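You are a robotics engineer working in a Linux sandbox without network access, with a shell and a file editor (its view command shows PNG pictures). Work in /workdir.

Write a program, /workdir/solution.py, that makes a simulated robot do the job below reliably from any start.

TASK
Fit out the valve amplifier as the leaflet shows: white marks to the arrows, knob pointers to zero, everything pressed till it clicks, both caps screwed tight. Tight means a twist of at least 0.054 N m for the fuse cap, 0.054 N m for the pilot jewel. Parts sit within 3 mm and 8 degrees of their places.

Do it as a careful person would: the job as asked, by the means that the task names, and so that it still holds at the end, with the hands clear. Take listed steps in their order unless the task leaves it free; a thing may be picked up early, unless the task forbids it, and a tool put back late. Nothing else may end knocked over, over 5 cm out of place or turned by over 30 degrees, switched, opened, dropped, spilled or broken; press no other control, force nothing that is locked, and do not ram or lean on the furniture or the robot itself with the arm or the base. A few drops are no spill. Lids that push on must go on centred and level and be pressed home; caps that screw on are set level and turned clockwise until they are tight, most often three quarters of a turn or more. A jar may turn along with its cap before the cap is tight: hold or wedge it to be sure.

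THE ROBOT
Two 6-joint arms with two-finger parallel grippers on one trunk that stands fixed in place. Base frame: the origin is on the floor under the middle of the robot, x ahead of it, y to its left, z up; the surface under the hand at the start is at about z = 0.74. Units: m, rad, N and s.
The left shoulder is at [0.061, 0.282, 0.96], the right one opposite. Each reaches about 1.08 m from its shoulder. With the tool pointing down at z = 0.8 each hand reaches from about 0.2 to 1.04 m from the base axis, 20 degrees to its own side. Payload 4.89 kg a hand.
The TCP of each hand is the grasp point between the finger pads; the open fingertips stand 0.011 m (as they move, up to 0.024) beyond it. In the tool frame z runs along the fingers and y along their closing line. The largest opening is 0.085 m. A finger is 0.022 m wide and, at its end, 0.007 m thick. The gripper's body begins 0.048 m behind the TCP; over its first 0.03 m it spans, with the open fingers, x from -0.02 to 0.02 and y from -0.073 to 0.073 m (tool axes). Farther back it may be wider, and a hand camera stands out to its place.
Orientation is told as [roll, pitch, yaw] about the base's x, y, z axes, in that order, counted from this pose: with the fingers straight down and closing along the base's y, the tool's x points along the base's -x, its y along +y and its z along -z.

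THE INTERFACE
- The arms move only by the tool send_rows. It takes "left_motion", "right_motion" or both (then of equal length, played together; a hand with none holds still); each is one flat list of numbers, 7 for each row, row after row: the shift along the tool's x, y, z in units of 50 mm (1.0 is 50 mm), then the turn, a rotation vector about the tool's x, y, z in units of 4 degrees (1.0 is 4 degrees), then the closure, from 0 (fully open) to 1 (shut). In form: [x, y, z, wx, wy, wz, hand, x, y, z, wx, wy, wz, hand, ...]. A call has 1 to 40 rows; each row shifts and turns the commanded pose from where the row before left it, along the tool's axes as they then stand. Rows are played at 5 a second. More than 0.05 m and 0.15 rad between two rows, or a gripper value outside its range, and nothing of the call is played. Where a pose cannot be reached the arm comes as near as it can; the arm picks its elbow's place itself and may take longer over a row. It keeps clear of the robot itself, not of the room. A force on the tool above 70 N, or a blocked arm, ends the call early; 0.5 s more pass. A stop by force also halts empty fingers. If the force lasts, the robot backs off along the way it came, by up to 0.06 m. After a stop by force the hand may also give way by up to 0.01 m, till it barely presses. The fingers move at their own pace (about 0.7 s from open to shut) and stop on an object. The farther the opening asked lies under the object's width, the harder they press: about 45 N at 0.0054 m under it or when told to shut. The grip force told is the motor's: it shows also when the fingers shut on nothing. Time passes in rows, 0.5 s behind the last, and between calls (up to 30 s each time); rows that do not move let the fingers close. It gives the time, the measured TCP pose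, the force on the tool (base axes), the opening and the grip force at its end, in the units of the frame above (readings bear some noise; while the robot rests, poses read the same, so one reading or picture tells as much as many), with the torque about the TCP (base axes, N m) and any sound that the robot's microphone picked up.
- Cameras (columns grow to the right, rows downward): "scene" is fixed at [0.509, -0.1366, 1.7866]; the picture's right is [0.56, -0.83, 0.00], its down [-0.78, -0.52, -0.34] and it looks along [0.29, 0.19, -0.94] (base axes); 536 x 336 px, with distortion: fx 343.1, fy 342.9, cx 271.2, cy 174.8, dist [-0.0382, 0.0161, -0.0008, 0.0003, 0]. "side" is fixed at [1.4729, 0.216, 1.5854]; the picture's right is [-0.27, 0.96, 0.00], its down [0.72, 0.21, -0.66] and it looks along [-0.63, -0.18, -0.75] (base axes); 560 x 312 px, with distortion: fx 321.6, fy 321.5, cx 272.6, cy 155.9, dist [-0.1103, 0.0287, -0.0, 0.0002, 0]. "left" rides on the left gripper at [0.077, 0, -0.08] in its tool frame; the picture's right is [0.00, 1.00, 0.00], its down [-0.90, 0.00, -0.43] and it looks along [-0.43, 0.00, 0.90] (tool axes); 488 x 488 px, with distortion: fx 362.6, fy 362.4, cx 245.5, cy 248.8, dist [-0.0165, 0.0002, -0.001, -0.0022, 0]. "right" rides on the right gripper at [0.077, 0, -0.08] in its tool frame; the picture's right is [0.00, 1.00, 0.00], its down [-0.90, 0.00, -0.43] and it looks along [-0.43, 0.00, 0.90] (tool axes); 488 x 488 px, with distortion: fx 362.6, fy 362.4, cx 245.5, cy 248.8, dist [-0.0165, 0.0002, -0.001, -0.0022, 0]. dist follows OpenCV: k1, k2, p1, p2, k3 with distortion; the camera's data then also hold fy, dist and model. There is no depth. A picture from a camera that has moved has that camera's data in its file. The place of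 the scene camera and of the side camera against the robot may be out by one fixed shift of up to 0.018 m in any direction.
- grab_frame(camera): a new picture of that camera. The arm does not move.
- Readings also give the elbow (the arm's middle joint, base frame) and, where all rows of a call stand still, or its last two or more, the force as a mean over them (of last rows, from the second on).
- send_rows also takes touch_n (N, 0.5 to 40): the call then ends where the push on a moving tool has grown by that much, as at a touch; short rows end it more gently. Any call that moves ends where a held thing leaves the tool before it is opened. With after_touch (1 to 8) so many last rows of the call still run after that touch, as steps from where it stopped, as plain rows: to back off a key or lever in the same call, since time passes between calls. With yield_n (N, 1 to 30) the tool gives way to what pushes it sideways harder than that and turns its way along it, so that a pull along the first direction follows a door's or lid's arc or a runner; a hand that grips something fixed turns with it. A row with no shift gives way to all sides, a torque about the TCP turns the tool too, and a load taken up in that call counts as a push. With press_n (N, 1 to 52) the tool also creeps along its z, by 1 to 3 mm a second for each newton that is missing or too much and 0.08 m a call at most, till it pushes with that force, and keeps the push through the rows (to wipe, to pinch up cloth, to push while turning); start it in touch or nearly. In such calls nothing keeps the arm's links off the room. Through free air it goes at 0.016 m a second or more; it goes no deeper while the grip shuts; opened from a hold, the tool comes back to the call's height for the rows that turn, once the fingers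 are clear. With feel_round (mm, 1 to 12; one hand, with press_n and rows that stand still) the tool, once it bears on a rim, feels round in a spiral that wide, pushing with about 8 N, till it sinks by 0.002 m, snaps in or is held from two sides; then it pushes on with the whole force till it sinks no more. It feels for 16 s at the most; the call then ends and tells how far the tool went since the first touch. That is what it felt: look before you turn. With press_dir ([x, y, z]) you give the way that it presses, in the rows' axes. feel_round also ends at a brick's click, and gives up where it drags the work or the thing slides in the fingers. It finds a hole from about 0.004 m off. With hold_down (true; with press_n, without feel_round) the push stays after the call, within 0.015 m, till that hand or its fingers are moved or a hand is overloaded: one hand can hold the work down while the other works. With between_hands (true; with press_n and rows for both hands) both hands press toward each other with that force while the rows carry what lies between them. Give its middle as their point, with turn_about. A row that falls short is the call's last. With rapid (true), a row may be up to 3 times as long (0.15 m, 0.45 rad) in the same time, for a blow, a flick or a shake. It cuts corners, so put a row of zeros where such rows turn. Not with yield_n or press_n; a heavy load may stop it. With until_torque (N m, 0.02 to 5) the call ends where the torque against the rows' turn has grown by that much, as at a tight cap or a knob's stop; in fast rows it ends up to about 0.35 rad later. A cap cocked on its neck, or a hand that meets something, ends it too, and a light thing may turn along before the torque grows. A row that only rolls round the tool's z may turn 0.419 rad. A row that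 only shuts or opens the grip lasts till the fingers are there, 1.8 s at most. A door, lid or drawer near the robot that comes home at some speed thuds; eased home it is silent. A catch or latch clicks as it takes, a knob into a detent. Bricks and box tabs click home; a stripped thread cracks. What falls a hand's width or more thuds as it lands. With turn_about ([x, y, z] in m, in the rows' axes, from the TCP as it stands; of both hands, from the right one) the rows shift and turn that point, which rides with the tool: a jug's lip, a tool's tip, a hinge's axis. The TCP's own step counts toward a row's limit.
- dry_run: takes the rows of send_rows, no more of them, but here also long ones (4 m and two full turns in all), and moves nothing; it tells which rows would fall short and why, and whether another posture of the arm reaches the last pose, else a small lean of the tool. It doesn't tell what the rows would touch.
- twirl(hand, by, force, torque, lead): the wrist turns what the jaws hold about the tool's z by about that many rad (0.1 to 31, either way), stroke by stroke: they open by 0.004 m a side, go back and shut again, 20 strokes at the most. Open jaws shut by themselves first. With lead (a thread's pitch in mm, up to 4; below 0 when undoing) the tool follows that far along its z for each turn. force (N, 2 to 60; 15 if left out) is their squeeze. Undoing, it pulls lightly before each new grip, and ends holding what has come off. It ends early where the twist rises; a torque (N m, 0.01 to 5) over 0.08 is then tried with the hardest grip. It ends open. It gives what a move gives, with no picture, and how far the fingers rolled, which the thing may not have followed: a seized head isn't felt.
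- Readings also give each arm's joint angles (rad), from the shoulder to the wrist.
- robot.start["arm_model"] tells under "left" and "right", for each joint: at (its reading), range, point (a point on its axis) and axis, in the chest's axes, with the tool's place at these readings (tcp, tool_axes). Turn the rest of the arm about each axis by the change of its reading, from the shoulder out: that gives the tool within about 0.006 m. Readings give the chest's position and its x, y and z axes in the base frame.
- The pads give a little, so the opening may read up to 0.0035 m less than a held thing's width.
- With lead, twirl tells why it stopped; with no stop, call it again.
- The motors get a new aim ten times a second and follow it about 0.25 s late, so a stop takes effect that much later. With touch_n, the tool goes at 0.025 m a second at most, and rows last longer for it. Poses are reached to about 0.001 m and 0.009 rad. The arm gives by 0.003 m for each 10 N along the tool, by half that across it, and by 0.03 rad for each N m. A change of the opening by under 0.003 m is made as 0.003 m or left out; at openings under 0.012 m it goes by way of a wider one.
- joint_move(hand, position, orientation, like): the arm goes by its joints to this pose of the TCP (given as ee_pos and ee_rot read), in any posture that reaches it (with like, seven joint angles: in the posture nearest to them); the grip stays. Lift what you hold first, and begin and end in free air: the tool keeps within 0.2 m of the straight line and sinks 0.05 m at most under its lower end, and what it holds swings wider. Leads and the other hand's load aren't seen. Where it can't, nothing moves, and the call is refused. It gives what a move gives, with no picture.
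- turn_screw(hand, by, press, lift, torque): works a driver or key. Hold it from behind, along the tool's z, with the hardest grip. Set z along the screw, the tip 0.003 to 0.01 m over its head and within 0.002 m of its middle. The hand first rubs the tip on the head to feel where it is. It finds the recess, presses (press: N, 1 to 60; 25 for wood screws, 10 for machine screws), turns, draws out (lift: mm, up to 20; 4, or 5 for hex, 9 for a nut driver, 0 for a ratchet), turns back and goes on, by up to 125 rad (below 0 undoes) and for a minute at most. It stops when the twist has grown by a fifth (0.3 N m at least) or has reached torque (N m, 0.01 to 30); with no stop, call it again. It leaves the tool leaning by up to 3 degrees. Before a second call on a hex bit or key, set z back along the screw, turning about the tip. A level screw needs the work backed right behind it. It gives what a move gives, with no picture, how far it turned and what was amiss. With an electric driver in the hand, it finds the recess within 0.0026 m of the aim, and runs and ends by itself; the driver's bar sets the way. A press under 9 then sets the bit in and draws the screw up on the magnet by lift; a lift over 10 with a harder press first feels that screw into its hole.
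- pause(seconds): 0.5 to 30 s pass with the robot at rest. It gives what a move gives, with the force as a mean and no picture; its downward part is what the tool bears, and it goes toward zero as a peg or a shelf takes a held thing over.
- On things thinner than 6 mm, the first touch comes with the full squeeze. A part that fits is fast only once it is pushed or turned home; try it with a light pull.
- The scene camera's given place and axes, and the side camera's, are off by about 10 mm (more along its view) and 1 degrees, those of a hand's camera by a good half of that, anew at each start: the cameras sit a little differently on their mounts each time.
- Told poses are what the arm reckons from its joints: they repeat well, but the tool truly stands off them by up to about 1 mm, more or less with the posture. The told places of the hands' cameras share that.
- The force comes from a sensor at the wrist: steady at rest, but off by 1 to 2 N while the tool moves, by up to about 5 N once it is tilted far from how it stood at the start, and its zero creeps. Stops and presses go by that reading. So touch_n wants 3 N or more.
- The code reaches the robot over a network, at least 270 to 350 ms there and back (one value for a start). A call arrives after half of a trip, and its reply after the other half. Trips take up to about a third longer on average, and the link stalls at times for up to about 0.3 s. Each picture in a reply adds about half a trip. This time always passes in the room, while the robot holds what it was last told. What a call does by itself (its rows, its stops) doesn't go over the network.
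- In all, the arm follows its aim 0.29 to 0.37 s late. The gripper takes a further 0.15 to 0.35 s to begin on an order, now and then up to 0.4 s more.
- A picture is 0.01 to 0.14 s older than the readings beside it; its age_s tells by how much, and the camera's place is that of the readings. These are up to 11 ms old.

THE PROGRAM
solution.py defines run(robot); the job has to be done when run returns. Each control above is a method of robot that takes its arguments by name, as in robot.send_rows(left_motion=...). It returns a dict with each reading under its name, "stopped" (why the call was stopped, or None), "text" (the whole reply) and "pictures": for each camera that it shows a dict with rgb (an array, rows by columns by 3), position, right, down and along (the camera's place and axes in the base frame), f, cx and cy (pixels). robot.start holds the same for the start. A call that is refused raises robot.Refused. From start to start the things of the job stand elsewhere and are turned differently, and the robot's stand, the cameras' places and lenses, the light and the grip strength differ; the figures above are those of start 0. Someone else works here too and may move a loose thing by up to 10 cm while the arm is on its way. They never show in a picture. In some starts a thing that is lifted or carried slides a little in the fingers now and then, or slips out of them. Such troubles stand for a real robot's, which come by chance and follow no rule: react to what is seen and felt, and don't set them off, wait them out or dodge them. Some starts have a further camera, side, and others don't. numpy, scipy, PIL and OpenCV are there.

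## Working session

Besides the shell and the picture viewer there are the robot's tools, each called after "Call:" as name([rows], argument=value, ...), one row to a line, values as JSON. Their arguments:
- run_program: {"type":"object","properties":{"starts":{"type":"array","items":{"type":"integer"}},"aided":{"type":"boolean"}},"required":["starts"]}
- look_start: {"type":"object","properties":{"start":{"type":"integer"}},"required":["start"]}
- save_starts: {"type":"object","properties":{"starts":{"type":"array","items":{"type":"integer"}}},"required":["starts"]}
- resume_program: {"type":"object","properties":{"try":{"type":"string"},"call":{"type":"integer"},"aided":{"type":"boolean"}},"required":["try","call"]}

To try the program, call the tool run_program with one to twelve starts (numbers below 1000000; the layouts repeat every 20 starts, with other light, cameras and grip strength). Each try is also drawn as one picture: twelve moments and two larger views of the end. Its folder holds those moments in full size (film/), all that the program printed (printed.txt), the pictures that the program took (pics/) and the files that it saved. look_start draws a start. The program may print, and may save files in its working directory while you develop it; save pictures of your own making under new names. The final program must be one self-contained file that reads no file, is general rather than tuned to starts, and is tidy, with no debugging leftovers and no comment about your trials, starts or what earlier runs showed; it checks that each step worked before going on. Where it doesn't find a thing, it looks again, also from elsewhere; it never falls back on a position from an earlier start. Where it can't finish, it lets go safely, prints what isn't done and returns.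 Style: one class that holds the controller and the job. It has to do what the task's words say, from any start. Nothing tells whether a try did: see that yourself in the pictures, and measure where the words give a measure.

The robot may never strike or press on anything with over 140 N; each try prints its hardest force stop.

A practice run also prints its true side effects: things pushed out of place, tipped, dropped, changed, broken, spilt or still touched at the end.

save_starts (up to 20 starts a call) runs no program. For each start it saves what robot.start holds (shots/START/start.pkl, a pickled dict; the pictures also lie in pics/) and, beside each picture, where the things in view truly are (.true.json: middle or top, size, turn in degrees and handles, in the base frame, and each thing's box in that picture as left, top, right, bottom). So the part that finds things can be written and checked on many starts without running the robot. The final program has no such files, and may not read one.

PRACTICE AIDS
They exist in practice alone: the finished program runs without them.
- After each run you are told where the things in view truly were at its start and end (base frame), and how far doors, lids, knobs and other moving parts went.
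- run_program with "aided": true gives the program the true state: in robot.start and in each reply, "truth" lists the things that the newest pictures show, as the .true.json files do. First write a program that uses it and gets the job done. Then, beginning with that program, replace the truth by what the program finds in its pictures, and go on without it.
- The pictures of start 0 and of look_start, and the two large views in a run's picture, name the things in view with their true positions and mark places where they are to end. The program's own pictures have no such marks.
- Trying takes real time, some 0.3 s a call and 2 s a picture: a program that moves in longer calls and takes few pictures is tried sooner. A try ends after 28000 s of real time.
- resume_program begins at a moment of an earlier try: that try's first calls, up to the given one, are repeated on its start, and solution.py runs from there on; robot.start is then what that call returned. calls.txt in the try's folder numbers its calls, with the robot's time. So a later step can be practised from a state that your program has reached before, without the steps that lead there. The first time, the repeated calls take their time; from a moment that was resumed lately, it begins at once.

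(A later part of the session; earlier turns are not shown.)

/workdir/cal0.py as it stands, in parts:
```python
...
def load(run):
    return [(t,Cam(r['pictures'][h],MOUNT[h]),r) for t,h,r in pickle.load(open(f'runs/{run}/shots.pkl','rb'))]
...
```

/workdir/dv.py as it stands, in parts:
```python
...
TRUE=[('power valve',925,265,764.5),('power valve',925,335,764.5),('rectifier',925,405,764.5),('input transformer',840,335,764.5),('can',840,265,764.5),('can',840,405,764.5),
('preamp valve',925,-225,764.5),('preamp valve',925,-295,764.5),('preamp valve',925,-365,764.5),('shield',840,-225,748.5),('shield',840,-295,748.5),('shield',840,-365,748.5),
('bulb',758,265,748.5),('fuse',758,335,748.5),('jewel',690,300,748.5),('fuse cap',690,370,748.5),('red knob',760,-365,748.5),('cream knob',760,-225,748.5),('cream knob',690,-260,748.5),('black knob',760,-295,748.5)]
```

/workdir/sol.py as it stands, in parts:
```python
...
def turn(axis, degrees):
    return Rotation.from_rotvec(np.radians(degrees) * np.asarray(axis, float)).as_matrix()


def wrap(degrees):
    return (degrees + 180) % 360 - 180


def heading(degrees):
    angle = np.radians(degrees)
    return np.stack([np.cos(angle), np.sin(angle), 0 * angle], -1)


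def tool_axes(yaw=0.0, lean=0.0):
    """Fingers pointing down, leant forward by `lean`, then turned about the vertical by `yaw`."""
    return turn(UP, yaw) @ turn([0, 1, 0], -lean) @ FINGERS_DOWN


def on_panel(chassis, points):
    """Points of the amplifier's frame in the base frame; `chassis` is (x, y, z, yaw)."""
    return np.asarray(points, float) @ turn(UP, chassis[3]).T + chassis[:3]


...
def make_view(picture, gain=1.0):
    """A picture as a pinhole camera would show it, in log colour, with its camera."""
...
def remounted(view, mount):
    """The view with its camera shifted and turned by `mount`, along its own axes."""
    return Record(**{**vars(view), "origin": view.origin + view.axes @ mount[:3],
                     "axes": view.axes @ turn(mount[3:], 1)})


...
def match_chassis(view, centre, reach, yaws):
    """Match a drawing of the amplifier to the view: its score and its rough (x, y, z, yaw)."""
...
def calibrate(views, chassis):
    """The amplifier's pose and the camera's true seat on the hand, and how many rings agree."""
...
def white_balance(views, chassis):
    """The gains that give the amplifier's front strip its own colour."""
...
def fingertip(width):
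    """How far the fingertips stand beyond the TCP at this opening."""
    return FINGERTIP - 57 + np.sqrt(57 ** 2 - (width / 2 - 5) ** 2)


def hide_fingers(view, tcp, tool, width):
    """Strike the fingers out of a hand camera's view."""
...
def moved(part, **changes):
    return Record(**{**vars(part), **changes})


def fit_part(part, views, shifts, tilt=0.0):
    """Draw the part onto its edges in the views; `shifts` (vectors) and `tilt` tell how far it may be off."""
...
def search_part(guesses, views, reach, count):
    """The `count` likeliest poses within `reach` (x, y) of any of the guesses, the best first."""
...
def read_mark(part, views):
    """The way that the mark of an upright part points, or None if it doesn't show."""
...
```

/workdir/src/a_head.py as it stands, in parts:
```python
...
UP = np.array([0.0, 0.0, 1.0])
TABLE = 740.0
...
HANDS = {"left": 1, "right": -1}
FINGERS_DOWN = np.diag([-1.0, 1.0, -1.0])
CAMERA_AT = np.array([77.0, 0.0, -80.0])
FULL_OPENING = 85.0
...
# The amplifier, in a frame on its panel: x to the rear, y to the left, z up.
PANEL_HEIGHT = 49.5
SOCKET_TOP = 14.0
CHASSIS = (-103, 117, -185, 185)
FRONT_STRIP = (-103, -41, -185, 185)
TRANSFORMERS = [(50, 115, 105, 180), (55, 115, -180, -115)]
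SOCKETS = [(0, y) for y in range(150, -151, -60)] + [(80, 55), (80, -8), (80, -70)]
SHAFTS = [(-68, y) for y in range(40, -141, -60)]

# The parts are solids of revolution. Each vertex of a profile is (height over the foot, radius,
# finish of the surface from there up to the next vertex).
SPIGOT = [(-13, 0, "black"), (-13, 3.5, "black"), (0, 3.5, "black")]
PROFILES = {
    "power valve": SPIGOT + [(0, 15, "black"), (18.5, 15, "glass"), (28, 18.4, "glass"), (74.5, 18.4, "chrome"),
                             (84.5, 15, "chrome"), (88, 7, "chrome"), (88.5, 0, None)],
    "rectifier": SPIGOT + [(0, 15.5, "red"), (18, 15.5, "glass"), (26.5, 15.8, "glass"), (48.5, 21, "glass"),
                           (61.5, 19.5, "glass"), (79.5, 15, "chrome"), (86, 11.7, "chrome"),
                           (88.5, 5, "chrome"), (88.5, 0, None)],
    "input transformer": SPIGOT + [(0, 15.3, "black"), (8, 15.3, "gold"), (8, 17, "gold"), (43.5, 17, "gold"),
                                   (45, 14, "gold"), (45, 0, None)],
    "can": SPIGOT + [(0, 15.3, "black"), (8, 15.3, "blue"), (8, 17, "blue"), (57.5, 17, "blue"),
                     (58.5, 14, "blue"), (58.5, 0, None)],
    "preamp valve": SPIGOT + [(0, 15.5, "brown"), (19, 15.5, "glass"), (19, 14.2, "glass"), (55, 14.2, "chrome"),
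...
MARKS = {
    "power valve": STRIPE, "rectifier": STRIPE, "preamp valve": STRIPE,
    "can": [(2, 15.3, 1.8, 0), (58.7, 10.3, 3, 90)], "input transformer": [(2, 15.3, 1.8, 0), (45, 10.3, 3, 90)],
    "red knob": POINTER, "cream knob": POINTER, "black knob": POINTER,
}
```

```bash
cd /workdir && python - <<'E'
s=open('src/a_head.py').read()
s=s.replace('''TRANSFORMERS = [(50, 115, 105, 180), (55, 115, -180, -115)]
SOCKETS = [(0, y) for y in range(150, -151, -60)] + [(80, 55), (80, -8), (80, -70)]
SHAFTS = [(-68, y) for y in range(40, -141, -60)]
''','''TRANSFORMERS = [(50, 115, 105, 180), (55, 115, -180, -115)]
TRANSFORMER_TOP = 68.0
SOCKETS = [(0, y) for y in range(150, -151, -60)] + [(80, 55), (80, -8), (80, -70)]
SHAFTS = [(-68, y) for y in range(40, -141, -60)]
FUSE_HOLDER, PILOT = (-68, 150), (-68, 100)
ARROW, ZERO = 180.0, 150.0

# The leaflet's steps: the part, its place, and the height of its foot when it is home.
STEPS = [
    ("power valve", SOCKETS[8], 13.5), ("power valve", SOCKETS[7], 13.5), ("rectifier", SOCKETS[6], 13.5),
    ("input transformer", SOCKETS[5], 13.5), ("can", SOCKETS[1], 13.5), ("can", SOCKETS[0], 13.5),
    *[("preamp valve", socket, 13.5) for socket in SOCKETS[2:5]],
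    *[("shield", socket, 0) for socket in SOCKETS[2:5]],
    ("bulb", PILOT, -0.5), ("fuse", FUSE_HOLDER, -0.5), ("jewel", PILOT, 4.5), ("fuse cap", FUSE_HOLDER, 10),
    *[(f"{colour} knob", shaft, 2) for colour, shaft in zip(("red", "cream", "cream", "black"), SHAFTS)],
]
''')
s+='''# How a part is taken: the TCP's height over its foot, its width there, the hand's least lean,
# the height over the board at which it waits, how deep it stands in a rack, and the push that takes it home.
HANDLING = {kind: Record(**dict(zip(("grip", "width", "lean", "level", "sunk", "push"), row))) for kind, row in {
    "power valve": (76.5, 36.9, 28, 16, 0, 22), "rectifier": (65.5, 41.5, 28, 16, 0, 22),
    "input transformer": (43.5, 34.3, 20, 16, 0, 22), "can": (55.5, 34.3, 15, 16, 0, 22),
    "preamp valve": (59.5, 28.3, 12, 16, 0, 22), "shield": (81.5, 36.4, 15, 0, 0, 22),
    "bulb": (41.5, 10.4, 0, 0, 11, 14), "fuse": (46.5, 6.4, 0, 0, 11, 10),
    "jewel": (28.5, 21.6, 0, 0, 0, 6), "fuse cap": (31.5, 18.5, 0, 0, 0, 6),
    **{f"{colour} knob": (30.5, 21.6, 0, 0, 0, 22) for colour in ("red", "cream", "black")},
}.items()}
CAPS = ("jewel", "fuse cap")
'''
s=s.replace("PANEL_HEIGHT = 49.5","PANEL_HEIGHT = 49.0")
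open('src/a_head.py','w').write(s)
E
cat > src/d_arm.py <<'E'


# ---------------------------------------------------------------- the arm and its room

def joint_angles(arm, position, axes):
    """The joint angles that put the tool there (in the chest's frame), or None if it is out of reach."""
    angles, limits = np.array(arm["at"]), np.array(arm["range"]).T
    for _ in range(25):
        rotation, shift, joints = np.eye(3), np.zeros(3), []
        for axis, point, change in zip(np.array(arm["axis"]), 1000 * np.array(arm["point"]), angles - arm["at"]):
            joints.append((rotation @ axis, rotation @ point + shift))
            step = cv2.Rodrigues(axis * change)[0]
            rotation, shift = rotation @ step, shift + rotation @ (point - step @ point)
        tcp = rotation @ (1000 * np.array(arm["tcp"])) + shift
        twist = Rotation.from_matrix(axes @ arm["tool_axes"] @ rotation.T).as_rotvec()
        miss = np.r_[position - tcp, 300 * twist]
        if np.linalg.norm(miss) < 1:
            return angles if angles[3] > 0.3 and np.cos(angles[5]) ** 2 < 0.95 else None
        spins, points = np.array(joints).transpose(1, 0, 2)
        step = np.linalg.lstsq(np.hstack([np.cross(spins, tcp - points), 300 * spins]).T, miss, rcond=1e-3)[0]
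        angles = np.clip(angles + step / max(1, abs(step).max() / 0.5), limits[0] * 0.97, limits[1] * 0.97)
    return None


def hand_balls(width):
    """Balls (x, y, z, radius) in the tool frame that fill the fingers, the gripper and its camera."""
    balls = [(0, 0, -70, 22), (0, 0, -115, 42), (0, 0, -165, 45), (0, 0, -215, 55), (50, 0, -100, 20),
             (*(CAMERA_AT + (4, 0, -8)), 22)]
    for back in (4, 12, 22, 36, 55, 75):
        radius = min(3.5 + back / 4, 16)
        balls += [(x, y * (width / 2 + radius), fingertip(width) - back, radius)
                  for x in {max(11 - radius, 0), min(radius - 11, 0)} for y in (1, -1)]
    return np.array(balls)


def extent(kind):
    """The lowest and highest point of a part, from its foot, and its greatest radius."""
    heights, radii, _ = zip(*PROFILES[kind])
    return heights[0], heights[-1], max(radii)


def part_balls(part):
    """Balls (x, y, z, radius) that fill a part."""
    low, high, radius = extent(part.kind)
    heights = np.linspace(radius / 2, high - radius / 2, int(high / radius) + 1)
    return np.array([(*(part.foot + height * part.axis), radius) for height in heights]
                    + [(*(part.foot + (low + 3) * part.axis), 3)])


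def outside(*beyond):
    """The signed distance to a solid, from the distances beyond each pair of its faces."""
    beyond = np.array(np.broadcast_arrays(*beyond))
    return np.linalg.norm(beyond.clip(0), axis=0) + beyond.max(0).clip(None, 0)


def carried(part, rotation, shift):
    """The part after a rigid move."""
    return moved(part, foot=rotation @ part.foot + shift, axis=rotation @ part.axis,
                 mark=None if part.mark is None else rotation @ part.mark)


def bearing(vector):
    return np.degrees(np.arctan2(vector[1], vector[0]))


def righting(axis):
    """The least rotation that makes this axis point up."""
    return Rotation.align_vectors(UP, axis)[0].as_matrix()
E
cat > src/e_main.py <<'E'


class Fitter:
    """Works one hand at a time. A step that goes wrong raises RuntimeError and is tried afresh."""

    def __init__(self, robot):
        self.robot = robot
        self.reply = robot.start
        self.arms = robot.start["arm_model"]
        self.chest = 1000 * np.array(robot.start["chest position"]), np.array(robot.start["chest axes"])
        self.hand = None
        self.aim = None
        self.opening = FULL_OPENING
        self.clicked = False
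        self.sight = {}       # for each hand: the amplifier's pose, the camera's seat and its colour gains
        self.loose, self.fitted, self.racks = [], [], []
        self.held = None      # the part in the hand, in the tool frame
        self.home = None      # the same part where it was taken from

    # ------------------------------------------------------------ readings and plain moves

    def reading(self, name):
        return np.array(self.reply[f"{self.hand}_{name}"])

    def pose(self):
        axes = Rotation.from_euler("xyz", self.reading("ee_rot")).as_matrix() @ FINGERS_DOWN
        return 1000 * self.reading("ee_pos"), axes

    def width(self):
        return 1000 * float(self.reading("width"))

    def note(self, reply):
        """Take in the robot's reply."""
        self.reply = reply
        heard = [line for line in reply["text"].splitlines() if line.startswith("heard")]
        self.clicked |= any(sound in line for line in heard for sound in ("snap", "click"))
        if self.held and self.width() < self.held.width - 3.5:
            lost = moved(self.in_hand(), level=None)
            self.held = None
            self.aim = self.pose()
            raise RuntimeError(f"the {lost.kind} slipped out of the fingers")

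    def play(self, rows, **options):
        closure = float(np.clip(1 - self.opening / FULL_OPENING, 0, 1))
        motion = [float(value) for row in rows for value in (*row, closure)]
        self.note(self.robot.send_rows(**{f"{self.hand}_motion": motion}, **options))
        return self.reply["stopped"]

    def slide(self, position, axes=None, pace=45.0, turn_pace=8.0, **options):
        """Move in a straight line; tells why the robot stopped short, if it did."""
        start, start_axes = self.aim
        axes = start_axes if axes is None else axes
        spin = Rotation.from_matrix(start_axes.T @ axes).as_rotvec(degrees=True)
        count = int(max(np.linalg.norm(position - start) / pace, np.linalg.norm(spin) / turn_pace)) + 1
        rows = [np.r_[(position - start) / count @ start_axes @ turn(spin, k / count) / 50, spin / count / 4]
                for k in range(count)]
        self.aim = position, axes
        for first in range(0, count, 40):
            stopped = self.play(rows[first:first + 40], **options)
            if stopped or "out of reach" in self.reply["text"]:
                self.aim = self.pose()
                return stopped or "out of reach"
        return None

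    def move(self, position, axes=None, **options):
        """Move through free air, and make up for what the commanded pose has drifted."""
        axes = self.aim[1] if axes is None else axes
        for _ in range(2):
            stopped = self.slide(position, axes, **options)
            if stopped:
                raise RuntimeError(f"the {self.hand} hand was stopped: {stopped}")
            got, got_axes = self.pose()
            if np.linalg.norm(got - position) < 1.0 and Rotation.from_matrix(got_axes.T @ axes).magnitude() < 0.01:
                return
            self.aim = got, got_axes

    def rise(self, height):
        self.move(self.aim[0] + height * UP, pace=15)

    def set_opening(self, opening):
        self.opening = opening
        self.play([np.zeros(6)])

    def press(self, force, rows=8, **options):
        """Push straight down, whatever the tool's lean."""
        down = [float(value) for value in -UP @ self.aim[1]]
        self.play([np.zeros(6)] * rows, press_n=force, press_dir=down, **options)
        self.aim = self.pose()

    # ------------------------------------------------------------ finding the way

    @property
    def chassis(self):
        return self.sight[self.hand].chassis

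    @property
    def board(self):
        return self.chassis[2] - PANEL_HEIGHT

    def reaches(self, position, axes, hand=None):
        origin, chest = self.chest
        return joint_angles(self.arms[hand or self.hand], chest @ (position - origin), chest @ axes) is not None

    def gap(self, balls, without=None):
        """The least room between these balls (in the last two axes) and all that stands on the table."""
        x, y, z = np.moveaxis((balls[..., None, :3] - self.chassis[:3]) @ turn(UP, self.chassis[3]), -1, 0)
        boxes = [(-999, 999, -999, 999, -PANEL_HEIGHT), (*CHASSIS, 0), *self.racks]
        boxes += [(*box, TRANSFORMER_TOP) for box in TRANSFORMERS]
        boxes += [(a - r, a + r, b - r, b + r, 15) for r, places in ((14, SOCKETS), (4, SHAFTS), (9, (FUSE_HOLDER, PILOT)))
                  for a, b in places]
        x0, x1, y0, y1, top = np.array(boxes).T
        room = outside(np.maximum(x0 - x, x - x1), np.maximum(y0 - y, y - y1), z - top).min(-1)
        for part in self.loose + self.fitted:
            if part is not without:
                low, high, radius = extent(part.kind)
                offset = balls[..., :3] - part.foot
                along = offset @ part.axis
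                across = np.linalg.norm(offset - along[..., None] * part.axis, axis=-1)
                room = np.minimum(room, outside(across - radius, np.maximum(-along, along - high)))
        return (room - balls[..., 3]).min(-1)

    def balls(self, position, axes, width=None):
        """The hand at this pose as balls: with this opening, or else as it is now, with what it holds."""
        balls = hand_balls(width or max(self.width(), self.opening))
        if self.held and not width:
            balls = np.vstack([balls, part_balls(self.held)])
        return np.column_stack([position + balls[:, :3] @ axes.T, balls[:, 3]])

    def travel(self, goal, goal_axes):
        """Go there by the shortest way that is in reach and keeps clear: straight, or up, across and down."""
        start, start_axes = self.aim
        ways = [[start, start, goal, goal]]
        for height in max(start[2], goal[2]) + np.arange(0, 200, 15):
            for limit in (max(start[0], goal[0]) - back for back in (0, 40, 80, 130)):
                ways.append([start, *(np.array([min(end[0], limit), end[1], height]) for end in (start, goal)), goal])
        spin = Rotation.from_matrix(start_axes.T @ goal_axes).as_rotvec(degrees=True)
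        ends = [(end, self.gap(self.balls(end, axes))) for end, axes in ((start, start_axes), (goal, goal_axes))]
        best = None
        for way in sorted(ways, key=lambda way: np.linalg.norm(np.diff(way, axis=0), axis=1).sum()):
            poses = [(way[leg] + share * (way[leg + 1] - way[leg]), start_axes @ turn(spin, np.clip(leg + share - 1, 0, 1)))
                     for leg in range(3)
                     for share in np.linspace(0, 1, 2 + int(np.linalg.norm(way[leg + 1] - way[leg]) / 15
                                                            + (leg == 1) * np.linalg.norm(spin) / 10))]
            places = np.array([position for position, _ in poses])
            wanted = np.min([room - 1 + 0.2 * np.linalg.norm(places - end, axis=1) for end, room in ends], 0)
            lack = (np.minimum(wanted, 14) - self.gap(np.array([self.balls(*pose) for pose in poses]))).max()
            if (not best or lack < best[0] - 2) and self.reaches(way[1], start_axes) and self.reaches(way[2], goal_axes):
                best = lack, way
                if lack <= 0:
                    break
        if not best or best[0] > 10:
            raise RuntimeError(f"the {self.hand} hand has no clear way to {goal.round()}")
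        for corner, axes in zip(best[1][1:], (start_axes, goal_axes, goal_axes)):
            if np.linalg.norm(corner - self.aim[0]) > 0.1 or not np.allclose(axes, self.aim[1], atol=0.002):
                self.move(corner, axes)

    def within_reach(self, position, yaw):
        """That pose with the fingers down if the hand reaches it, else one further back and leant forward."""
        for back in range(0, 400, 15):
            pose = position - (back, 0, 0), tool_axes(yaw, min(back / 3, 30))
            if self.reaches(*pose):
                return pose
        raise RuntimeError(f"the {self.hand} hand cannot get near {position.round()}")

    def park(self):
        rest = np.array([600, 400 * HANDS[self.hand], TABLE + 280]), tool_axes()
        self.opening = FULL_OPENING if self.hand not in self.sight else self.opening
        (self.travel if self.hand in self.sight else self.move)(*rest)

    def use(self, hand):
        if hand != self.hand:
            if self.hand:
                self.park()
            self.hand = hand
            self.aim, self.opening = self.pose(), self.width()

    # ------------------------------------------------------------ looking

    def look(self):
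        picture = self.robot.grab_frame(camera=self.hand)["pictures"][self.hand]
        sight = self.sight.get(self.hand)
        view = remounted(make_view(picture, sight.gain), sight.mount) if sight else make_view(picture)
        hide_fingers(view, *self.pose(), self.width())
        return view

    def rough_chassis(self):
        """Guesses at the amplifier's pose: from the fixed cameras, then from the hand's, high over the table."""
        level, yaws = TABLE + 58, np.arange(-90, 91, 6.0)
        for camera in ("scene", "side"):
            if camera in self.robot.start["pictures"]:
                view = make_view(self.robot.grab_frame(camera=camera)["pictures"][camera])
                yield match_chassis(view, (780, 0, level), 260, yaws)[1]
        for y in (0, 150, -150):
            self.move(*self.within_reach(np.array([740, y, TABLE + 350]), 0))
            yield match_chassis(self.look(), (800, y, level), 160, yaws)[1]

    def find_amplifier(self):
        """Find the amplifier, and from its sockets and dials how this hand's camera sits."""
        side = HANDS[self.hand]
        for rough in self.rough_chassis():
            self.move(*self.within_reach(on_panel(rough, (-70, 20 * side, 230)), 0))
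            views = [self.look()]
            score, chassis = match_chassis(views[0], rough[:3], 70, rough[3] + np.arange(-8, 9, 2.0))
            if score < 0.35:
                continue
            for x, y, yaw, lean in ((-20, 30, 100, 0), (-20, 120, 0, 0), (-20, 30, -100, 0), (-40, -50, 0, 15), (-95, 30, 0, 32)):
                pose = on_panel(chassis, (x, y * side, 122 - lean * 0.7)), tool_axes(yaw * side, lean)
                if self.reaches(*pose):
                    self.move(*pose)
                    views.append(self.look())
            chassis, mount, agreeing = calibrate(views, chassis)
            if agreeing >= 6 * max(len(views), 4):
                gain = white_balance([remounted(view, mount) for view in views], chassis)
                self.sight[self.hand] = Record(chassis=chassis, mount=mount, gain=gain)
                return
        raise RuntimeError("the amplifier was not found")

    def survey(self, x, y, kinds):
        """Look over the table round (x, y) and note where parts of these kinds stand."""
        views = []
        self.opening = FULL_OPENING if self.gap(self.balls(*self.aim, FULL_OPENING)) > 10 else self.opening
        for dx, dy, yaw in ((-90, 0, 0), (-10, 30, -30), (-10, -30, 30), (50, 0, 0)):
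            self.travel(*self.within_reach(np.array([x + dx, y + dy, self.board + 205]), yaw))
            if self.opening < FULL_OPENING:
                self.set_opening(FULL_OPENING)
            views.append(self.look())
        reach = np.array([210, 140])
        self.loose = [part for part in self.loose
                      if part.kind not in kinds or (abs(part.foot[:2] - (x, y)) > reach).any()]
        found = []
        for kind in kinds:
            way = HANDLING[kind]
            guess = Record(kind=kind, foot=np.array([x, y, self.board + way.level]), axis=UP, sunk=way.sunk, mark=None)
            found += search_part([guess], views, reach, 3 + sum(step[0] == kind for step in STEPS))
        for part in sorted(found, key=lambda part: -part.score):
            if part.score > 0.1 and self.gap(np.array([(*(part.foot + 20 * UP), 0)])) > 0.7 * extent(part.kind)[2]:
                self.loose.append(self.with_mark(part, views))

    def with_mark(self, part, views):
        angle = read_mark(part, views) if part.kind in MARKS else None
        return moved(part, mark=None if angle is None else heading(angle))

    def note_racks(self):
        for part in self.loose:
            way = HANDLING[part.kind]
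            if way.level or way.sunk:
                x, y, _ = (part.foot - self.chassis[:3]) @ turn(UP, self.chassis[3])
                half = extent(part.kind)[2] + 8
                self.racks.append((x - half, x + half, y - 35, y + 35, way.level + way.sunk - PANEL_HEIGHT))

    def find(self, seat):
        """A loose part for this seat: of those that are still wanted, the nearest."""
        wanted = sum(step[0] == seat.kind for step in STEPS) - sum(part.kind == seat.kind for part in self.fitted)
        areas = [(-30, 320), (-30, -320), (-150, 100), (-150, -100), (-30, 520), (-30, -520)]
        areas = [on_panel(self.chassis, (*area, 0)) for area in areas]
        if self.home and self.home.kind == seat.kind:
            areas = [self.home.foot] + sorted(areas, key=lambda area: np.linalg.norm(area - self.home.foot))
        while not any(part.kind == seat.kind for part in self.loose):
            if not areas:
                raise RuntimeError(f"no {seat.kind} was found")
            area = areas.pop(0)
            self.use(self.hand_for(area))
            self.survey(*area[:2], [seat.kind])
        parts = sorted((part for part in self.loose if part.kind == seat.kind), key=lambda part: -part.score)
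        return min(parts[:wanted], key=lambda part: np.linalg.norm(part.foot - seat.foot))

    def hand_for(self, place):
        return "left" if place[1] > self.chassis[1] else "right"

    # ------------------------------------------------------------ taking a part

    def in_hand(self):
        position, axes = self.pose()
        return carried(self.held, axes, position)

    def holding_at(self, place):
        """The tool's pose that has the held part standing like `place`, its mark included."""
        position, axes = self.pose()
        part = self.in_hand()
        rotation = righting(part.axis)
        if part.mark is not None and place.mark is not None:
            rotation = turn(UP, bearing(place.mark) - bearing(rotation @ part.mark)) @ rotation
        else:
            rotation = turn(UP, place.yaw - bearing(-rotation @ axes[:, 0])) @ rotation
        return place.foot + rotation @ (position - part.foot), rotation @ axes

    def plan_grip(self, part, place):
        """The tool's axes for taking a standing part so that it can be set like `place`; None if there are none."""
        way = HANDLING[part.kind]
        marked = part.mark is not None and place.mark is not None
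        change = wrap(bearing(place.mark) - bearing(part.mark)) if marked else 0
        options = []
        for lean in way.lean + np.array([0, 5, 10, 20]):
            for yaw in np.arange(-90, 91, 10) - change:
                end_yaw = yaw + change if marked else 0
                ends = [(part.foot + way.grip * UP, tool_axes(yaw, lean)),
                        (place.foot + way.grip * UP, tool_axes(end_yaw, lean))]
                room = min(self.gap(self.balls(*ends[0], way.width + 14), part),
                           self.gap(self.balls(*ends[1], way.width + 8), part) + 3)
                if room > 0 and abs(end_yaw) <= 50:
                    options.append((2 * lean + abs(end_yaw) + 0.3 * abs(yaw) + 15 * max(4 - room, 0), ends))
        for _, ends in sorted(options, key=lambda option: option[0]):
            if all(self.reaches(position + lift * UP, axes) for position, axes in ends for lift in (0, 55)):
                return ends[0][1]
        return None

    def check(self, part, views, slack):
        """The standing part as these views show it."""
        fit = self.with_mark(fit_part(part, views, np.diag([slack, slack, 0.3])), views)
        if fit.score < 0.08 or np.linalg.norm(fit.foot - part.foot) > 3 * slack:
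            self.loose = [other for other in self.loose if other.kind != part.kind]
            raise RuntimeError(f"the {part.kind} is no longer where it was")
        vars(part).update(foot=fit.foot, mark=part.mark if fit.mark is None else fit.mark)

    def take(self, part, axes):
        """Grip a standing part, with a look from above it and one with the fingers round it."""
        way = HANDLING[part.kind]
        self.home = part
        above = max(extent(part.kind)[1] + 32, way.grip + 35)
        self.travel(part.foot + above * UP, axes)
        self.set_opening(way.width + 14)
        views = [self.look()]
        self.check(part, views, 2.5)
        self.move(part.foot + above * UP)
        if self.slide(part.foot + way.grip * UP, pace=10, touch_n=6):
            self.loose = [other for other in self.loose if other.kind != part.kind]
            raise RuntimeError(f"the fingers met something on their way to the {part.kind}")
        self.check(moved(part), [self.look()], 1.5)
        self.grip(part, way.width)

    def grip(self, part, width):
        self.set_opening(0)
        self.loose = [other for other in self.loose if other is not part]
        if abs(self.width() - width) > 3:
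            raise RuntimeError(f"the fingers did not close on the {part.kind}")
        position, axes = self.pose()
        self.held = moved(carried(part, axes.T, -position @ axes), sunk=-99, width=self.width())
        self.held.foot[1] = 0

    def inspect(self, slack=2.0):
        """See how the part sits in the fingers, as it may have slid."""
        position, axes = self.pose()
        view = self.look()
        part = self.in_hand()
        fit = self.with_mark(fit_part(part, [view], (axes * (slack, 0.5, slack / 2)).T, 0.75 * slack), [view])
        if fit.score > 0.05:
            fit.mark = part.mark if fit.mark is None else fit.mark
            self.held = carried(fit, axes.T, -position @ axes)

    def release(self):
        """Take the push off, open the fingers and draw them up over the part."""
        self.press(1, rows=4)
        part, width, self.held = self.in_hand(), self.held.width, None
        self.set_opening(width + 8)
        self.rise(max(part.foot[2] + extent(part.kind)[1] + 32 - self.aim[0][2], 30))
        return part

    # ------------------------------------------------------------ fitting a part

    def hover(self, place):
        """Bring the held part just over its place, looking until it hangs true."""
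        low, _, radius = extent(self.held.kind)
        heights = np.arange(max(place.foot[2], self.board + place.sunk), place.foot[2] + 120)
        column = np.array([[(*place.foot[:2], height, 0)] for height in heights])
        top = heights[np.argmax(self.gap(column) > 6)]
        over = moved(place, foot=np.r_[place.foot[:2], top - low])
        self.travel(*self.holding_at(over))
        for _ in range(3):
            self.inspect()
            position, axes = self.holding_at(over)
            change = np.linalg.norm(position - self.aim[0]) + 30 * Rotation.from_matrix(axes.T @ self.aim[1]).magnitude()
            self.move(position, axes)
            if change < 2.5:
                break

    def height_over(self, place):
        return self.in_hand().foot[2] - place.foot[2]

    def twist_from(self, place):
        part = self.in_hand()
        return 0 if part.mark is None or place.mark is None else wrap(bearing(part.mark) - bearing(place.mark))

    def lower(self, place):
        """Lower the held part until it touches."""
        self.slide(self.aim[0] - (self.height_over(place) + 3) * UP, pace=2.5, touch_n=3)

    def insert(self, seat):
        """Press the held part home: till it clicks or, the fuse, down to the holder's floor."""
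        kind = self.held.kind
        for attempt in range(4):
            self.hover(seat)
            self.clicked = False
            self.lower(seat)
            self.press(HANDLING[kind].push, feel_round=3 + attempt // 2)
            for more in (0, 4, 7):
                if self.clicked or self.height_over(seat) > 6 or kind == "fuse" and self.height_over(seat) < 2:
                    break
                self.press(HANDLING[kind].push + more)
            if self.clicked or kind == "fuse" and self.height_over(seat) < 2:
                self.press(1, rows=4)
                self.inspect(1.0)
                return
            self.press(1, rows=4)
            self.rise(15)
        raise RuntimeError(f"the {kind} would not go home")

    def screw_on(self, seat):
        """Set the held cap on its thread and turn it until it is tight."""
        kind, width = self.held.kind, self.held.width
        for attempt in range(4):
            self.hover(seat)
            self.lower(seat)
            self.press(HANDLING[kind].push, feel_round=2)
            if self.height_over(seat) < 4.5:
                break
            self.rise(15)
        else:
            raise RuntimeError(f"the {kind} would not sit on its thread")
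        self.press(3, rows=4)
        self.held = None
        for _ in range(4):
            self.note(self.robot.twirl(hand=self.hand, by=8, force=15, torque=0.07, lead=1.5))
            self.aim, self.opening = self.pose(), self.width()
            if "twist" in self.reply["text"]:
                break
        self.move(self.aim[0], tool_axes(40))
        rest = self.reading("torque")[2]
        self.set_opening(0)
        for _ in range(4):
            self.slide(self.aim[0], turn(UP, -20) @ self.aim[1], turn_pace=1, until_torque=0.1)
            if self.reading("torque")[2] - rest > 0.1:
                break
        self.set_opening(width + 8)
        self.rise(35)

    def fit(self, kind, place, height):
        """One step of the leaflet."""
        def seat():
            mark = heading(self.chassis[3] + (ZERO if "knob" in kind else ARROW)) if kind in MARKS else None
            return Record(kind=kind, foot=on_panel(self.chassis, (*place, height)), axis=UP, sunk=0, mark=mark, yaw=0)

        part = self.find(seat())
        self.use(self.hand_for(part.foot))
        axes = self.plan_grip(part, seat())
        if axes is None:
            raise RuntimeError(f"no grip on the {kind} would do")
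        self.take(part, axes)
        self.rise(25)
        if kind in CAPS:
            self.screw_on(seat())
        else:
            self.insert(seat())
            self.release()
        self.fitted.append(seat())

    def let_go(self):
        """Put back what is held and draw the hand clear."""
        if self.held:
            self.hover(moved(self.home, yaw=0))
            self.lower(self.home)
            self.loose.append(moved(self.release(), sunk=self.home.sunk, foot=self.home.foot))
        else:
            self.rise(40)

    def work(self):
        for hand in HANDS:
            self.use(hand)
        for hand in ("right", "left"):
            self.use(hand)
            self.find_amplifier()
            self.survey(*on_panel(self.chassis, (-30, 320 * HANDS[hand], 0))[:2], PROFILES)
        self.note_racks()
        for step in STEPS:
            for attempt in range(3):
                try:
                    self.fit(*step)
                    break
                except RuntimeError as setback:
                    print(setback)
                    self.let_go()
        self.park()


def run(robot):
    Fitter(robot).work()
E
cat > devtail.py <<'E'


# ======== development wrapper (not part of the final program)
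import pickle as _pickle, time as _time, traceback as _tb, builtins as _bi
_LOG=open('log.txt','w')
def _log(*a): _bi.print(*a,file=_LOG); _LOG.flush()
def print(*a): _bi.print(*a); _log('PRINT',*a)
np.set_printoptions(precision=1,suppress=True,linewidth=250)
_REC=[]
class _Proxy:
    def __init__(s,r): s._r=r; s.start=r.start; s.Refused=r.Refused; s.n=0
    def __getattr__(s,name):
        def call(**k):
            r=getattr(s._r,name)(**k); s.n+=1; _REC.append((name,k,r))
            h=_F.hand
            if name=='grab_frame': _log(f'  {s.n} look {k["camera"]}'); return r
            opt={a:b for a,b in k.items() if 'motion' not in a and a not in('press_dir','hand')}
            txt=[l.replace('; the commanded pose is now the measured one','')[:110] for l in r['text'].split('\n') if not l.startswith(('left_','right_','chest','clock','left joints','right joints'))]
            if h+'_ee_pos' in r: _log(f"  {s.n} t={r['clock']:.0f} {h[0]} {name[:5]}{len(k.get(h+'_motion',[]))//7} {opt or ''} p={np.array(r[h+'_ee_pos'])*1000} r={np.degrees(r[h+'_ee_rot'])} F={np.array(r[h+'_wrist_force'])} Tz={r[h+'_torque'][2]} w={r[h+'_width']*1000:.1f} {txt or ''}")
            return r
        return call
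def _d(p):
    if isinstance(p,Record) and hasattr(p,'kind'): return f"<{p.kind} {p.foot} ax{p.axis*100} m{'-' if p.mark is None else round(float(bearing(p.mark)),1)} s{getattr(p,'score',0):.2f}>"
    return '' if isinstance(p,(list,dict)) else str(p).replace('\n','')
def _true(p):
    T=[r['truth'] for n,k,r in _REC[-3:] if n=='grab_frame' and 'truth' in r]
    if not T: return ''
    lo,hi,_=extent(p.kind); c=p.foot+p.axis*(lo+hi)/2
    t=min(T[-1],key=lambda t:np.linalg.norm(np.array(t['centre'])*1000-c)+99*(p.kind.split()[-1][:4] not in t['name']),default=None)
    return f"TRUE {t['name']} d{np.array(t['centre'])*1000-c} mark {wrap(t['yaw']+(240 if 'knob' in p.kind else 270))} tilt {t['tilt']}" if t else ''
def _wrap(name):
    f=getattr(Fitter,name)
    def g(self,*a,**k):
        t=_time.process_time()
        if name not in('inspect','check','travel'): _log(name.upper(),*map(_d,a))
        r=f(self,*a,**k)
        if name=='inspect': p=self.in_hand(); _log('INSPECT',_d(p),'tool',self.held.foot,_true(p))
        if name=='check': _log('CHECK',_d(a[0]),_true(a[0]))
        if name=='survey': [_log('   loose',_d(p)) for p in self.loose]
        if name=='find_amplifier': _log('   ',self.chassis.round(2).tolist(),self.sight[self.hand].mount,self.sight[self.hand].gain)
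        if _time.process_time()-t>3 and name!='fit': _log(f'   ({name} cpu {_time.process_time()-t:.0f})')
        return r
    setattr(Fitter,name,g)
for _n in ('fit','take','inspect','check','survey','find_amplifier','hover','release','let_go','travel','recover','set_down','turn_in_place','confirm','tighten','stand_up','search_fallen'):
    if hasattr(Fitter,_n): _wrap(_n)
def run(robot):
    global _F
    _F=Fitter(_Proxy(robot))
    try: _F.work()
    except Exception: _log(_tb.format_exc()); _bi.print(_tb.format_exc()[-600:])
    finally:
        _log('cpu',_time.process_time())
        _pickle.dump((robot.start,_REC),open('rec.pkl','wb'))
E
cat > build.sh <<'E'
#!/bin/bash
cd /workdir; cat src/[a-z]_*.py > sol.py
case "$1" in
 dev) cat sol.py devtail.py $2 > solution.py;;
 final) cp sol.py solution.py;;
esac
E
./build.sh dev; python -c "import sol"
cat > fake.py <<'E'
# kinematic stand-in with true positions, to catch coding errors in planning
from dv import *
import sol,time
st=pickle.load(open('shots/1/start.pkl','rb'))
class R:
    start=st
    def __init__(s): s.state=dict(st); s.n=0
    def send_rows(s,**k):
        h='left' if 'left_motion' in k else 'right'; rows=np.reshape(k[h+'_motion'],(-1,7)); s.n+=1
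        p=1000*np.array(s.state[h+'_ee_pos']); A=Rotation.from_euler('xyz',s.state[h+'_ee_rot']).as_matrix()@FINGERS_DOWN
        for r in rows: p=p+A@r[:3]*50; A=A@turn(r[3:6],4)
        w=85*(1-rows[-1,6]); w=w if w>1 else HANDLING[F.home.kind].width
        s.state={**s.state,h+'_ee_pos':p/1000,h+'_ee_rot':Rotation.from_matrix(A@FINGERS_DOWN).as_euler('xyz'),h+'_width':w/1000,'stopped':None,'text':'heard: snap twist'}
        if V and len(rows)>1 and 'press_n' not in k: print('     ',h[0],len(rows),p.round(),np.degrees(s.state[h+'_ee_rot']).round())
        return s.state
    def twirl(s,**k): return s.state
V=1
F=Fitter(R())
for h in HANDS: F.sight[h]=Record(chassis=np.array([837.3,20,797.7,0]))
F.use('right');F.use('left')
marks={0:195,1:181,2:195,3:174,4:169,5:158,6:175,7:157,8:157,16:175,17:158,18:135,19:150}
F.loose=[Record(kind=k,foot=np.array(f,float),axis=UP,sunk=HANDLING[k].sunk,mark=heading(float(marks[i])) if i in marks else None,score=1) for i,(k,*f) in enumerate(TRUE)]
F.note_racks()
F.look=lambda:None; F.check=lambda *a:None; F.inspect=lambda *a:None
if __name__=='__main__':
  for step in STEPS:
    t=time.time(); print(step); F.fit(*step); print('   %.1fs'%(time.time()-t))
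  F.park(); print(F.robot.n)
E
python fake.py 2>&1 | head -150
```

```text
      r 3 [ 600. -400. 1020.] [0. 0. 0.]
('power valve', (80, -70), 13.5)
      l 9 [925. 265. 885.] [ -0. -28.  15.]
      l 5 [925. 265. 841.] [ -0. -28.  15.]
      l 2 [925. 265. 866.] [ -0. -28.  15.]
      l 3 [925. 265. 969.] [ -0. -28.  15.]
      l 8 [917. -50. 969.] [ -0. -28.  -0.]
      l 2 [917. -50. 909.] [ -0. -28.  -0.]
      l 10 [917. -50. 885.] [ -0. -28.  -0.]
      l 3 [917. -50. 929.] [ -0. -28.  -0.]
   0.4s
('power valve', (80, -8), 13.5)
      l 9 [925. 335. 944.] [ -0. -28. -39.]
      l 2 [925. 335. 885.] [ -0. -28. -39.]
      l 5 [925. 335. 841.] [ -0. -28. -39.]
      l 2 [925. 335. 866.] [ -0. -28. -39.]
      l 3 [925. 335. 969.] [ -0. -28. -39.]
      l 8 [917.  12. 969.] [ -0. -28. -40.]
      l 2 [917.  12. 909.] [ -0. -28. -40.]
      l 10 [917.  12. 885.] [ -0. -28. -40.]
      l 3 [917.  12. 929.] [ -0. -28. -40.]
   0.4s
('rectifier', (80, 55), 13.5)
      l 9 [925. 405. 944.] [ -0. -28.  -5.]
      l 2 [925. 405. 885.] [ -0. -28.  -5.]
      l 6 [925. 405. 830.] [ -0. -28.  -5.]
      l 2 [925. 405. 855.] [ -0. -28.  -5.]
      l 3 [925. 405. 958.] [ -0. -28.  -5.]
      l 8 [917.  75. 958.] [ -0. -28. -20.]
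      l 2 [917.  75. 898.] [ -0. -28. -20.]
      l 10 [917.  75. 874.] [ -0. -28. -20.]
      l 4 [917.  75. 929.] [ -0. -28. -20.]
   0.4s
('input transformer', (0, -150), 13.5)
      l 7 [840. 335. 944.] [ -0. -20.  -6.]
      l 3 [840. 335. 843.] [ -0. -20.  -6.]
      l 4 [840. 335. 808.] [ -0. -20.  -6.]
      l 2 [840. 335. 833.] [ -0. -20.  -6.]
      l 2 [840. 335. 906.] [ -0. -20.  -6.]
      l 11 [ 837. -130.  906.] [  0. -20.   0.]
      l 10 [ 837. -130.  852.] [  0. -20.   0.]
      l 3 [ 837. -130.  885.] [  0. -20.   0.]
   0.1s
('can', (0, 90), 13.5)
      l 9 [840. 265. 900.] [ -0. -15. -11.]
      l 2 [840. 265. 855.] [ -0. -15. -11.]
      l 4 [840. 265. 820.] [  0. -15. -11.]
      l 2 [840. 265. 845.] [  0. -15. -11.]
      l 2 [840. 265. 903.] [  0. -15. -11.]
      l 4 [837. 110. 903.] [  0. -15.   0.]
      l 10 [837. 110. 864.] [  0. -15.   0.]
      l 3 [837. 110. 899.] [  0. -15.   0.]
   0.1s
('can', (0, 150), 13.5)
      l 7 [840. 405. 914.] [  0. -15. -22.]
      l 2 [840. 405. 855.] [  0. -15. -22.]
      l 4 [840. 405. 820.] [  0. -15. -22.]
      l 2 [840. 405. 845.] [  0. -15. -22.]
      l 2 [840. 405. 903.] [  0. -15. -22.]
      l 6 [837. 170. 903.] [  0. -15.   0.]
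      l 10 [837. 170. 864.] [  0. -15.   0.]
      l 3 [837. 170. 899.] [  0. -15.   0.]
   0.1s
('preamp valve', (0, 30), 13.5)
      l 8 [ 600.  400. 1020.] [0. 0. 0.]
      r 9 [ 925. -225.  862.] [  0. -12.  -5.]
      r 4 [ 925. -225.  824.] [  0. -12.  -5.]
      r 2 [ 925. -225.  849.] [  0. -12.  -5.]
      r 3 [ 885. -225.  952.] [  0. -12.  -5.]
      r 7 [837.  50. 952.] [  0. -12.  -0.]
      r 2 [837.  50. 892.] [  0. -12.  -0.]
      r 10 [837.  50. 868.] [  0. -12.  -0.]
      r 3 [837.  50. 906.] [  0. -12.  -0.]
   0.1s
('preamp valve', (0, -30), 13.5)
      r 8 [ 885. -295.  921.] [ -0. -12. -23.]
      r 2 [ 925. -295.  862.] [ -0. -12. -23.]
      r 4 [ 925. -295.  824.] [ -0. -12. -23.]
      r 2 [ 925. -295.  849.] [ -0. -12. -23.]
      r 3 [ 885. -295.  952.] [  0. -12. -23.]
      r 7 [837. -10. 952.] [  0. -12.  -0.]
      r 2 [837. -10. 892.] [  0. -12.  -0.]
      r 10 [837. -10. 868.] [  0. -12.  -0.]
      r 3 [837. -10. 906.] [  0. -12.  -0.]
   0.2s
('preamp valve', (0, -90), 13.5)
      r 9 [ 925. -365.  921.] [ -0. -12. -23.]
      r 2 [ 925. -365.  862.] [  0. -12. -23.]
      r 4 [ 925. -365.  824.] [ -0. -12. -23.]
      r 2 [ 925. -365.  849.] [ -0. -12. -23.]
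      r 3 [ 885. -365.  952.] [ -0. -12. -23.]
      r 7 [837. -70. 952.] [  0. -12.  -0.]
      r 2 [837. -70. 892.] [  0. -12.  -0.]
      r 10 [837. -70. 868.] [  0. -12.  -0.]
      r 3 [837. -70. 906.] [  0. -12.  -0.]
   0.2s
('shield', (0, 30), 0)
      r 4 [ 840. -225.  921.] [  0. -15.  -0.]
      r 2 [ 840. -225.  867.] [  0. -15.  -0.]
      r 4 [ 840. -225.  830.] [  0. -15.  -0.]
      r 2 [ 840. -225.  855.] [  0. -15.  -0.]
      r 4 [ 840. -225.  995.] [  0. -15.  -0.]
      r 7 [837.  50. 995.] [  0. -15.  -0.]
      r 36 [837.  50. 876.] [  0. -15.  -0.]
      r 3 [837.  50. 913.] [  0. -15.  -0.]
   0.1s
('shield', (0, -30), 0)
      r 8 [ 840. -295.  928.] [  0. -15.   0.]
      r 2 [ 840. -295.  867.] [  0. -15.   0.]
      r 4 [ 840. -295.  830.] [  0. -15.   0.]
      r 2 [ 840. -295.  855.] [  0. -15.   0.]
      r 3 [ 840. -295.  980.] [  0. -15.   0.]
      r 7 [837. -10. 980.] [  0. -15.   0.]
      r 36 [837. -10. 876.] [  0. -15.   0.]
      r 3 [837. -10. 913.] [  0. -15.   0.]
   0.1s
('shield', (0, -90), 0)
      r 8 [ 840. -365.  928.] [  0. -15.   0.]
      r 2 [ 840. -365.  867.] [  0. -15.   0.]
      r 4 [ 840. -365.  830.] [  0. -15.   0.]
      r 2 [ 840. -365.  855.] [  0. -15.   0.]
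      r 3 [ 840. -365.  980.] [  0. -15.   0.]
      r 7 [837. -70. 980.] [  0. -15.   0.]
      r 36 [837. -70. 876.] [  0. -15.   0.]
      r 3 [837. -70. 913.] [  0. -15.   0.]
   0.1s
('bulb', (-68, 100), -0.5)
      r 3 [ 797.  -70. 1020.] [  0. -15.   0.]
      r 9 [ 600. -400. 1020.] [-0.  0.  0.]
      l 7 [758. 265. 825.] [-0.  0. -0.]
      l 4 [758. 265. 790.] [-0.  0. -0.]
      l 2 [758. 265. 815.] [-0.  0. -0.]
      l 2 [758. 265. 876.] [-0.  0. -0.]
      l 4 [769. 120. 876.] [-0.  0. -0.]
      l 11 [769. 120. 836.] [-0.  0. -0.]
      l 3 [769. 120. 866.] [-0.  0. -0.]
   0.1s
('fuse', (-68, 150), -0.5)
      l 5 [758. 335. 866.] [ 0.  0. -0.]
      l 4 [758. 335. 795.] [ 0.  0. -0.]
      l 2 [758. 335. 820.] [ 0.  0. -0.]
      l 2 [758. 335. 866.] [ 0.  0. -0.]
      l 4 [769. 170. 866.] [ 0.  0. -0.]
      l 11 [769. 170. 841.] [ 0.  0. -0.]
      l 3 [769. 170. 871.] [ 0.  0. -0.]
   0.4s
('jewel', (-68, 100), 4.5)
      l 4 [690. 300. 871.] [0. 0. 0.]
      l 2 [690. 300. 812.] [0. 0. 0.]
      l 4 [690. 300. 777.] [0. 0. 0.]
```

```bash
cd /workdir && python - <<'E'
s=open('src/e_main.py').read()
s=s.replace('''                low, high, radius = extent(part.kind)
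                offset = balls''','''                _, high, radius = extent(part.kind)
                dome = radius - max(r for height, r, _ in PROFILES[part.kind] if height >= high - 1)
                offset = balls''').replace("outside(across - radius, np.maximum(-along, along - high)))","outside(across - radius + dome, np.maximum(-along, along - high) + dome) - dome)")
s=s.replace("15 * max(4 - room, 0)","15 * max(2.5 - room, 0)")
open('src/e_main.py','w').write(s)
E
./build.sh dev; python fake.py 2>&1 | grep -A2 -E "^\(" | grep -v -- '--' | awk 'NR%3!=2' | paste - - | cut -c1-120;  python fake.py | tail -2
```

```text
('power valve', (80, -70), 13.5)	      l 5 [925. 265. 841.] [ -0. -28.  15.]
('power valve', (80, -8), 13.5)	      l 2 [925. 335. 885.] [  0. -28.   1.]
('rectifier', (80, 55), 13.5)	      l 2 [925. 405. 885.] [ -0. -28.   5.]
('input transformer', (0, -150), 13.5)	      l 3 [840. 335. 843.] [ -0. -20.  -6.]
('can', (0, 90), 13.5)	      l 2 [840. 265. 855.] [ -0. -15. -11.]
('can', (0, 150), 13.5)	      l 2 [840. 405. 855.] [  0. -15. -22.]
('preamp valve', (0, 30), 13.5)	      r 9 [ 925. -225.  862.] [  0. -12.  -5.]
('preamp valve', (0, -30), 13.5)	      r 2 [ 925. -295.  862.] [ -0. -12. -23.]
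('preamp valve', (0, -90), 13.5)	      r 2 [ 925. -365.  862.] [  0. -12. -23.]
('shield', (0, 30), 0)	      r 2 [ 840. -225.  867.] [  0. -15.  -0.]
('shield', (0, -30), 0)	      r 2 [ 840. -295.  867.] [  0. -15.   0.]
('shield', (0, -90), 0)	      r 2 [ 840. -365.  867.] [  0. -15.   0.]
('bulb', (-68, 100), -0.5)	      r 9 [ 600. -400. 1020.] [-0.  0.  0.]
('fuse', (-68, 150), -0.5)	      l 4 [758. 335. 795.] [-0.  0.  0.]
('jewel', (-68, 100), 4.5)	      l 2 [690. 300. 812.] [0. 0. 0.]
('fuse cap', (-68, 150), 10)	      l 2 [690. 370. 815.] [0. 0. 0.]
('red knob', (-68, 40), 2)	      r 6 [ 760. -365.  814.] [ 0.  0. 25.]
('cream knob', (-68, -20), 2)	      r 2 [ 760. -225.  814.] [0. 0. 8.]
('cream knob', (-68, -80), 2)	      r 2 [ 690. -260.  814.] [  0.   0. -15.]
('black knob', (-68, -140), 2)	      r 2 [ 760. -295.  814.] [0. 0. 0.]
      r 9 [ 600. -400. 1020.] [ 0.  0. -0.]
360
```

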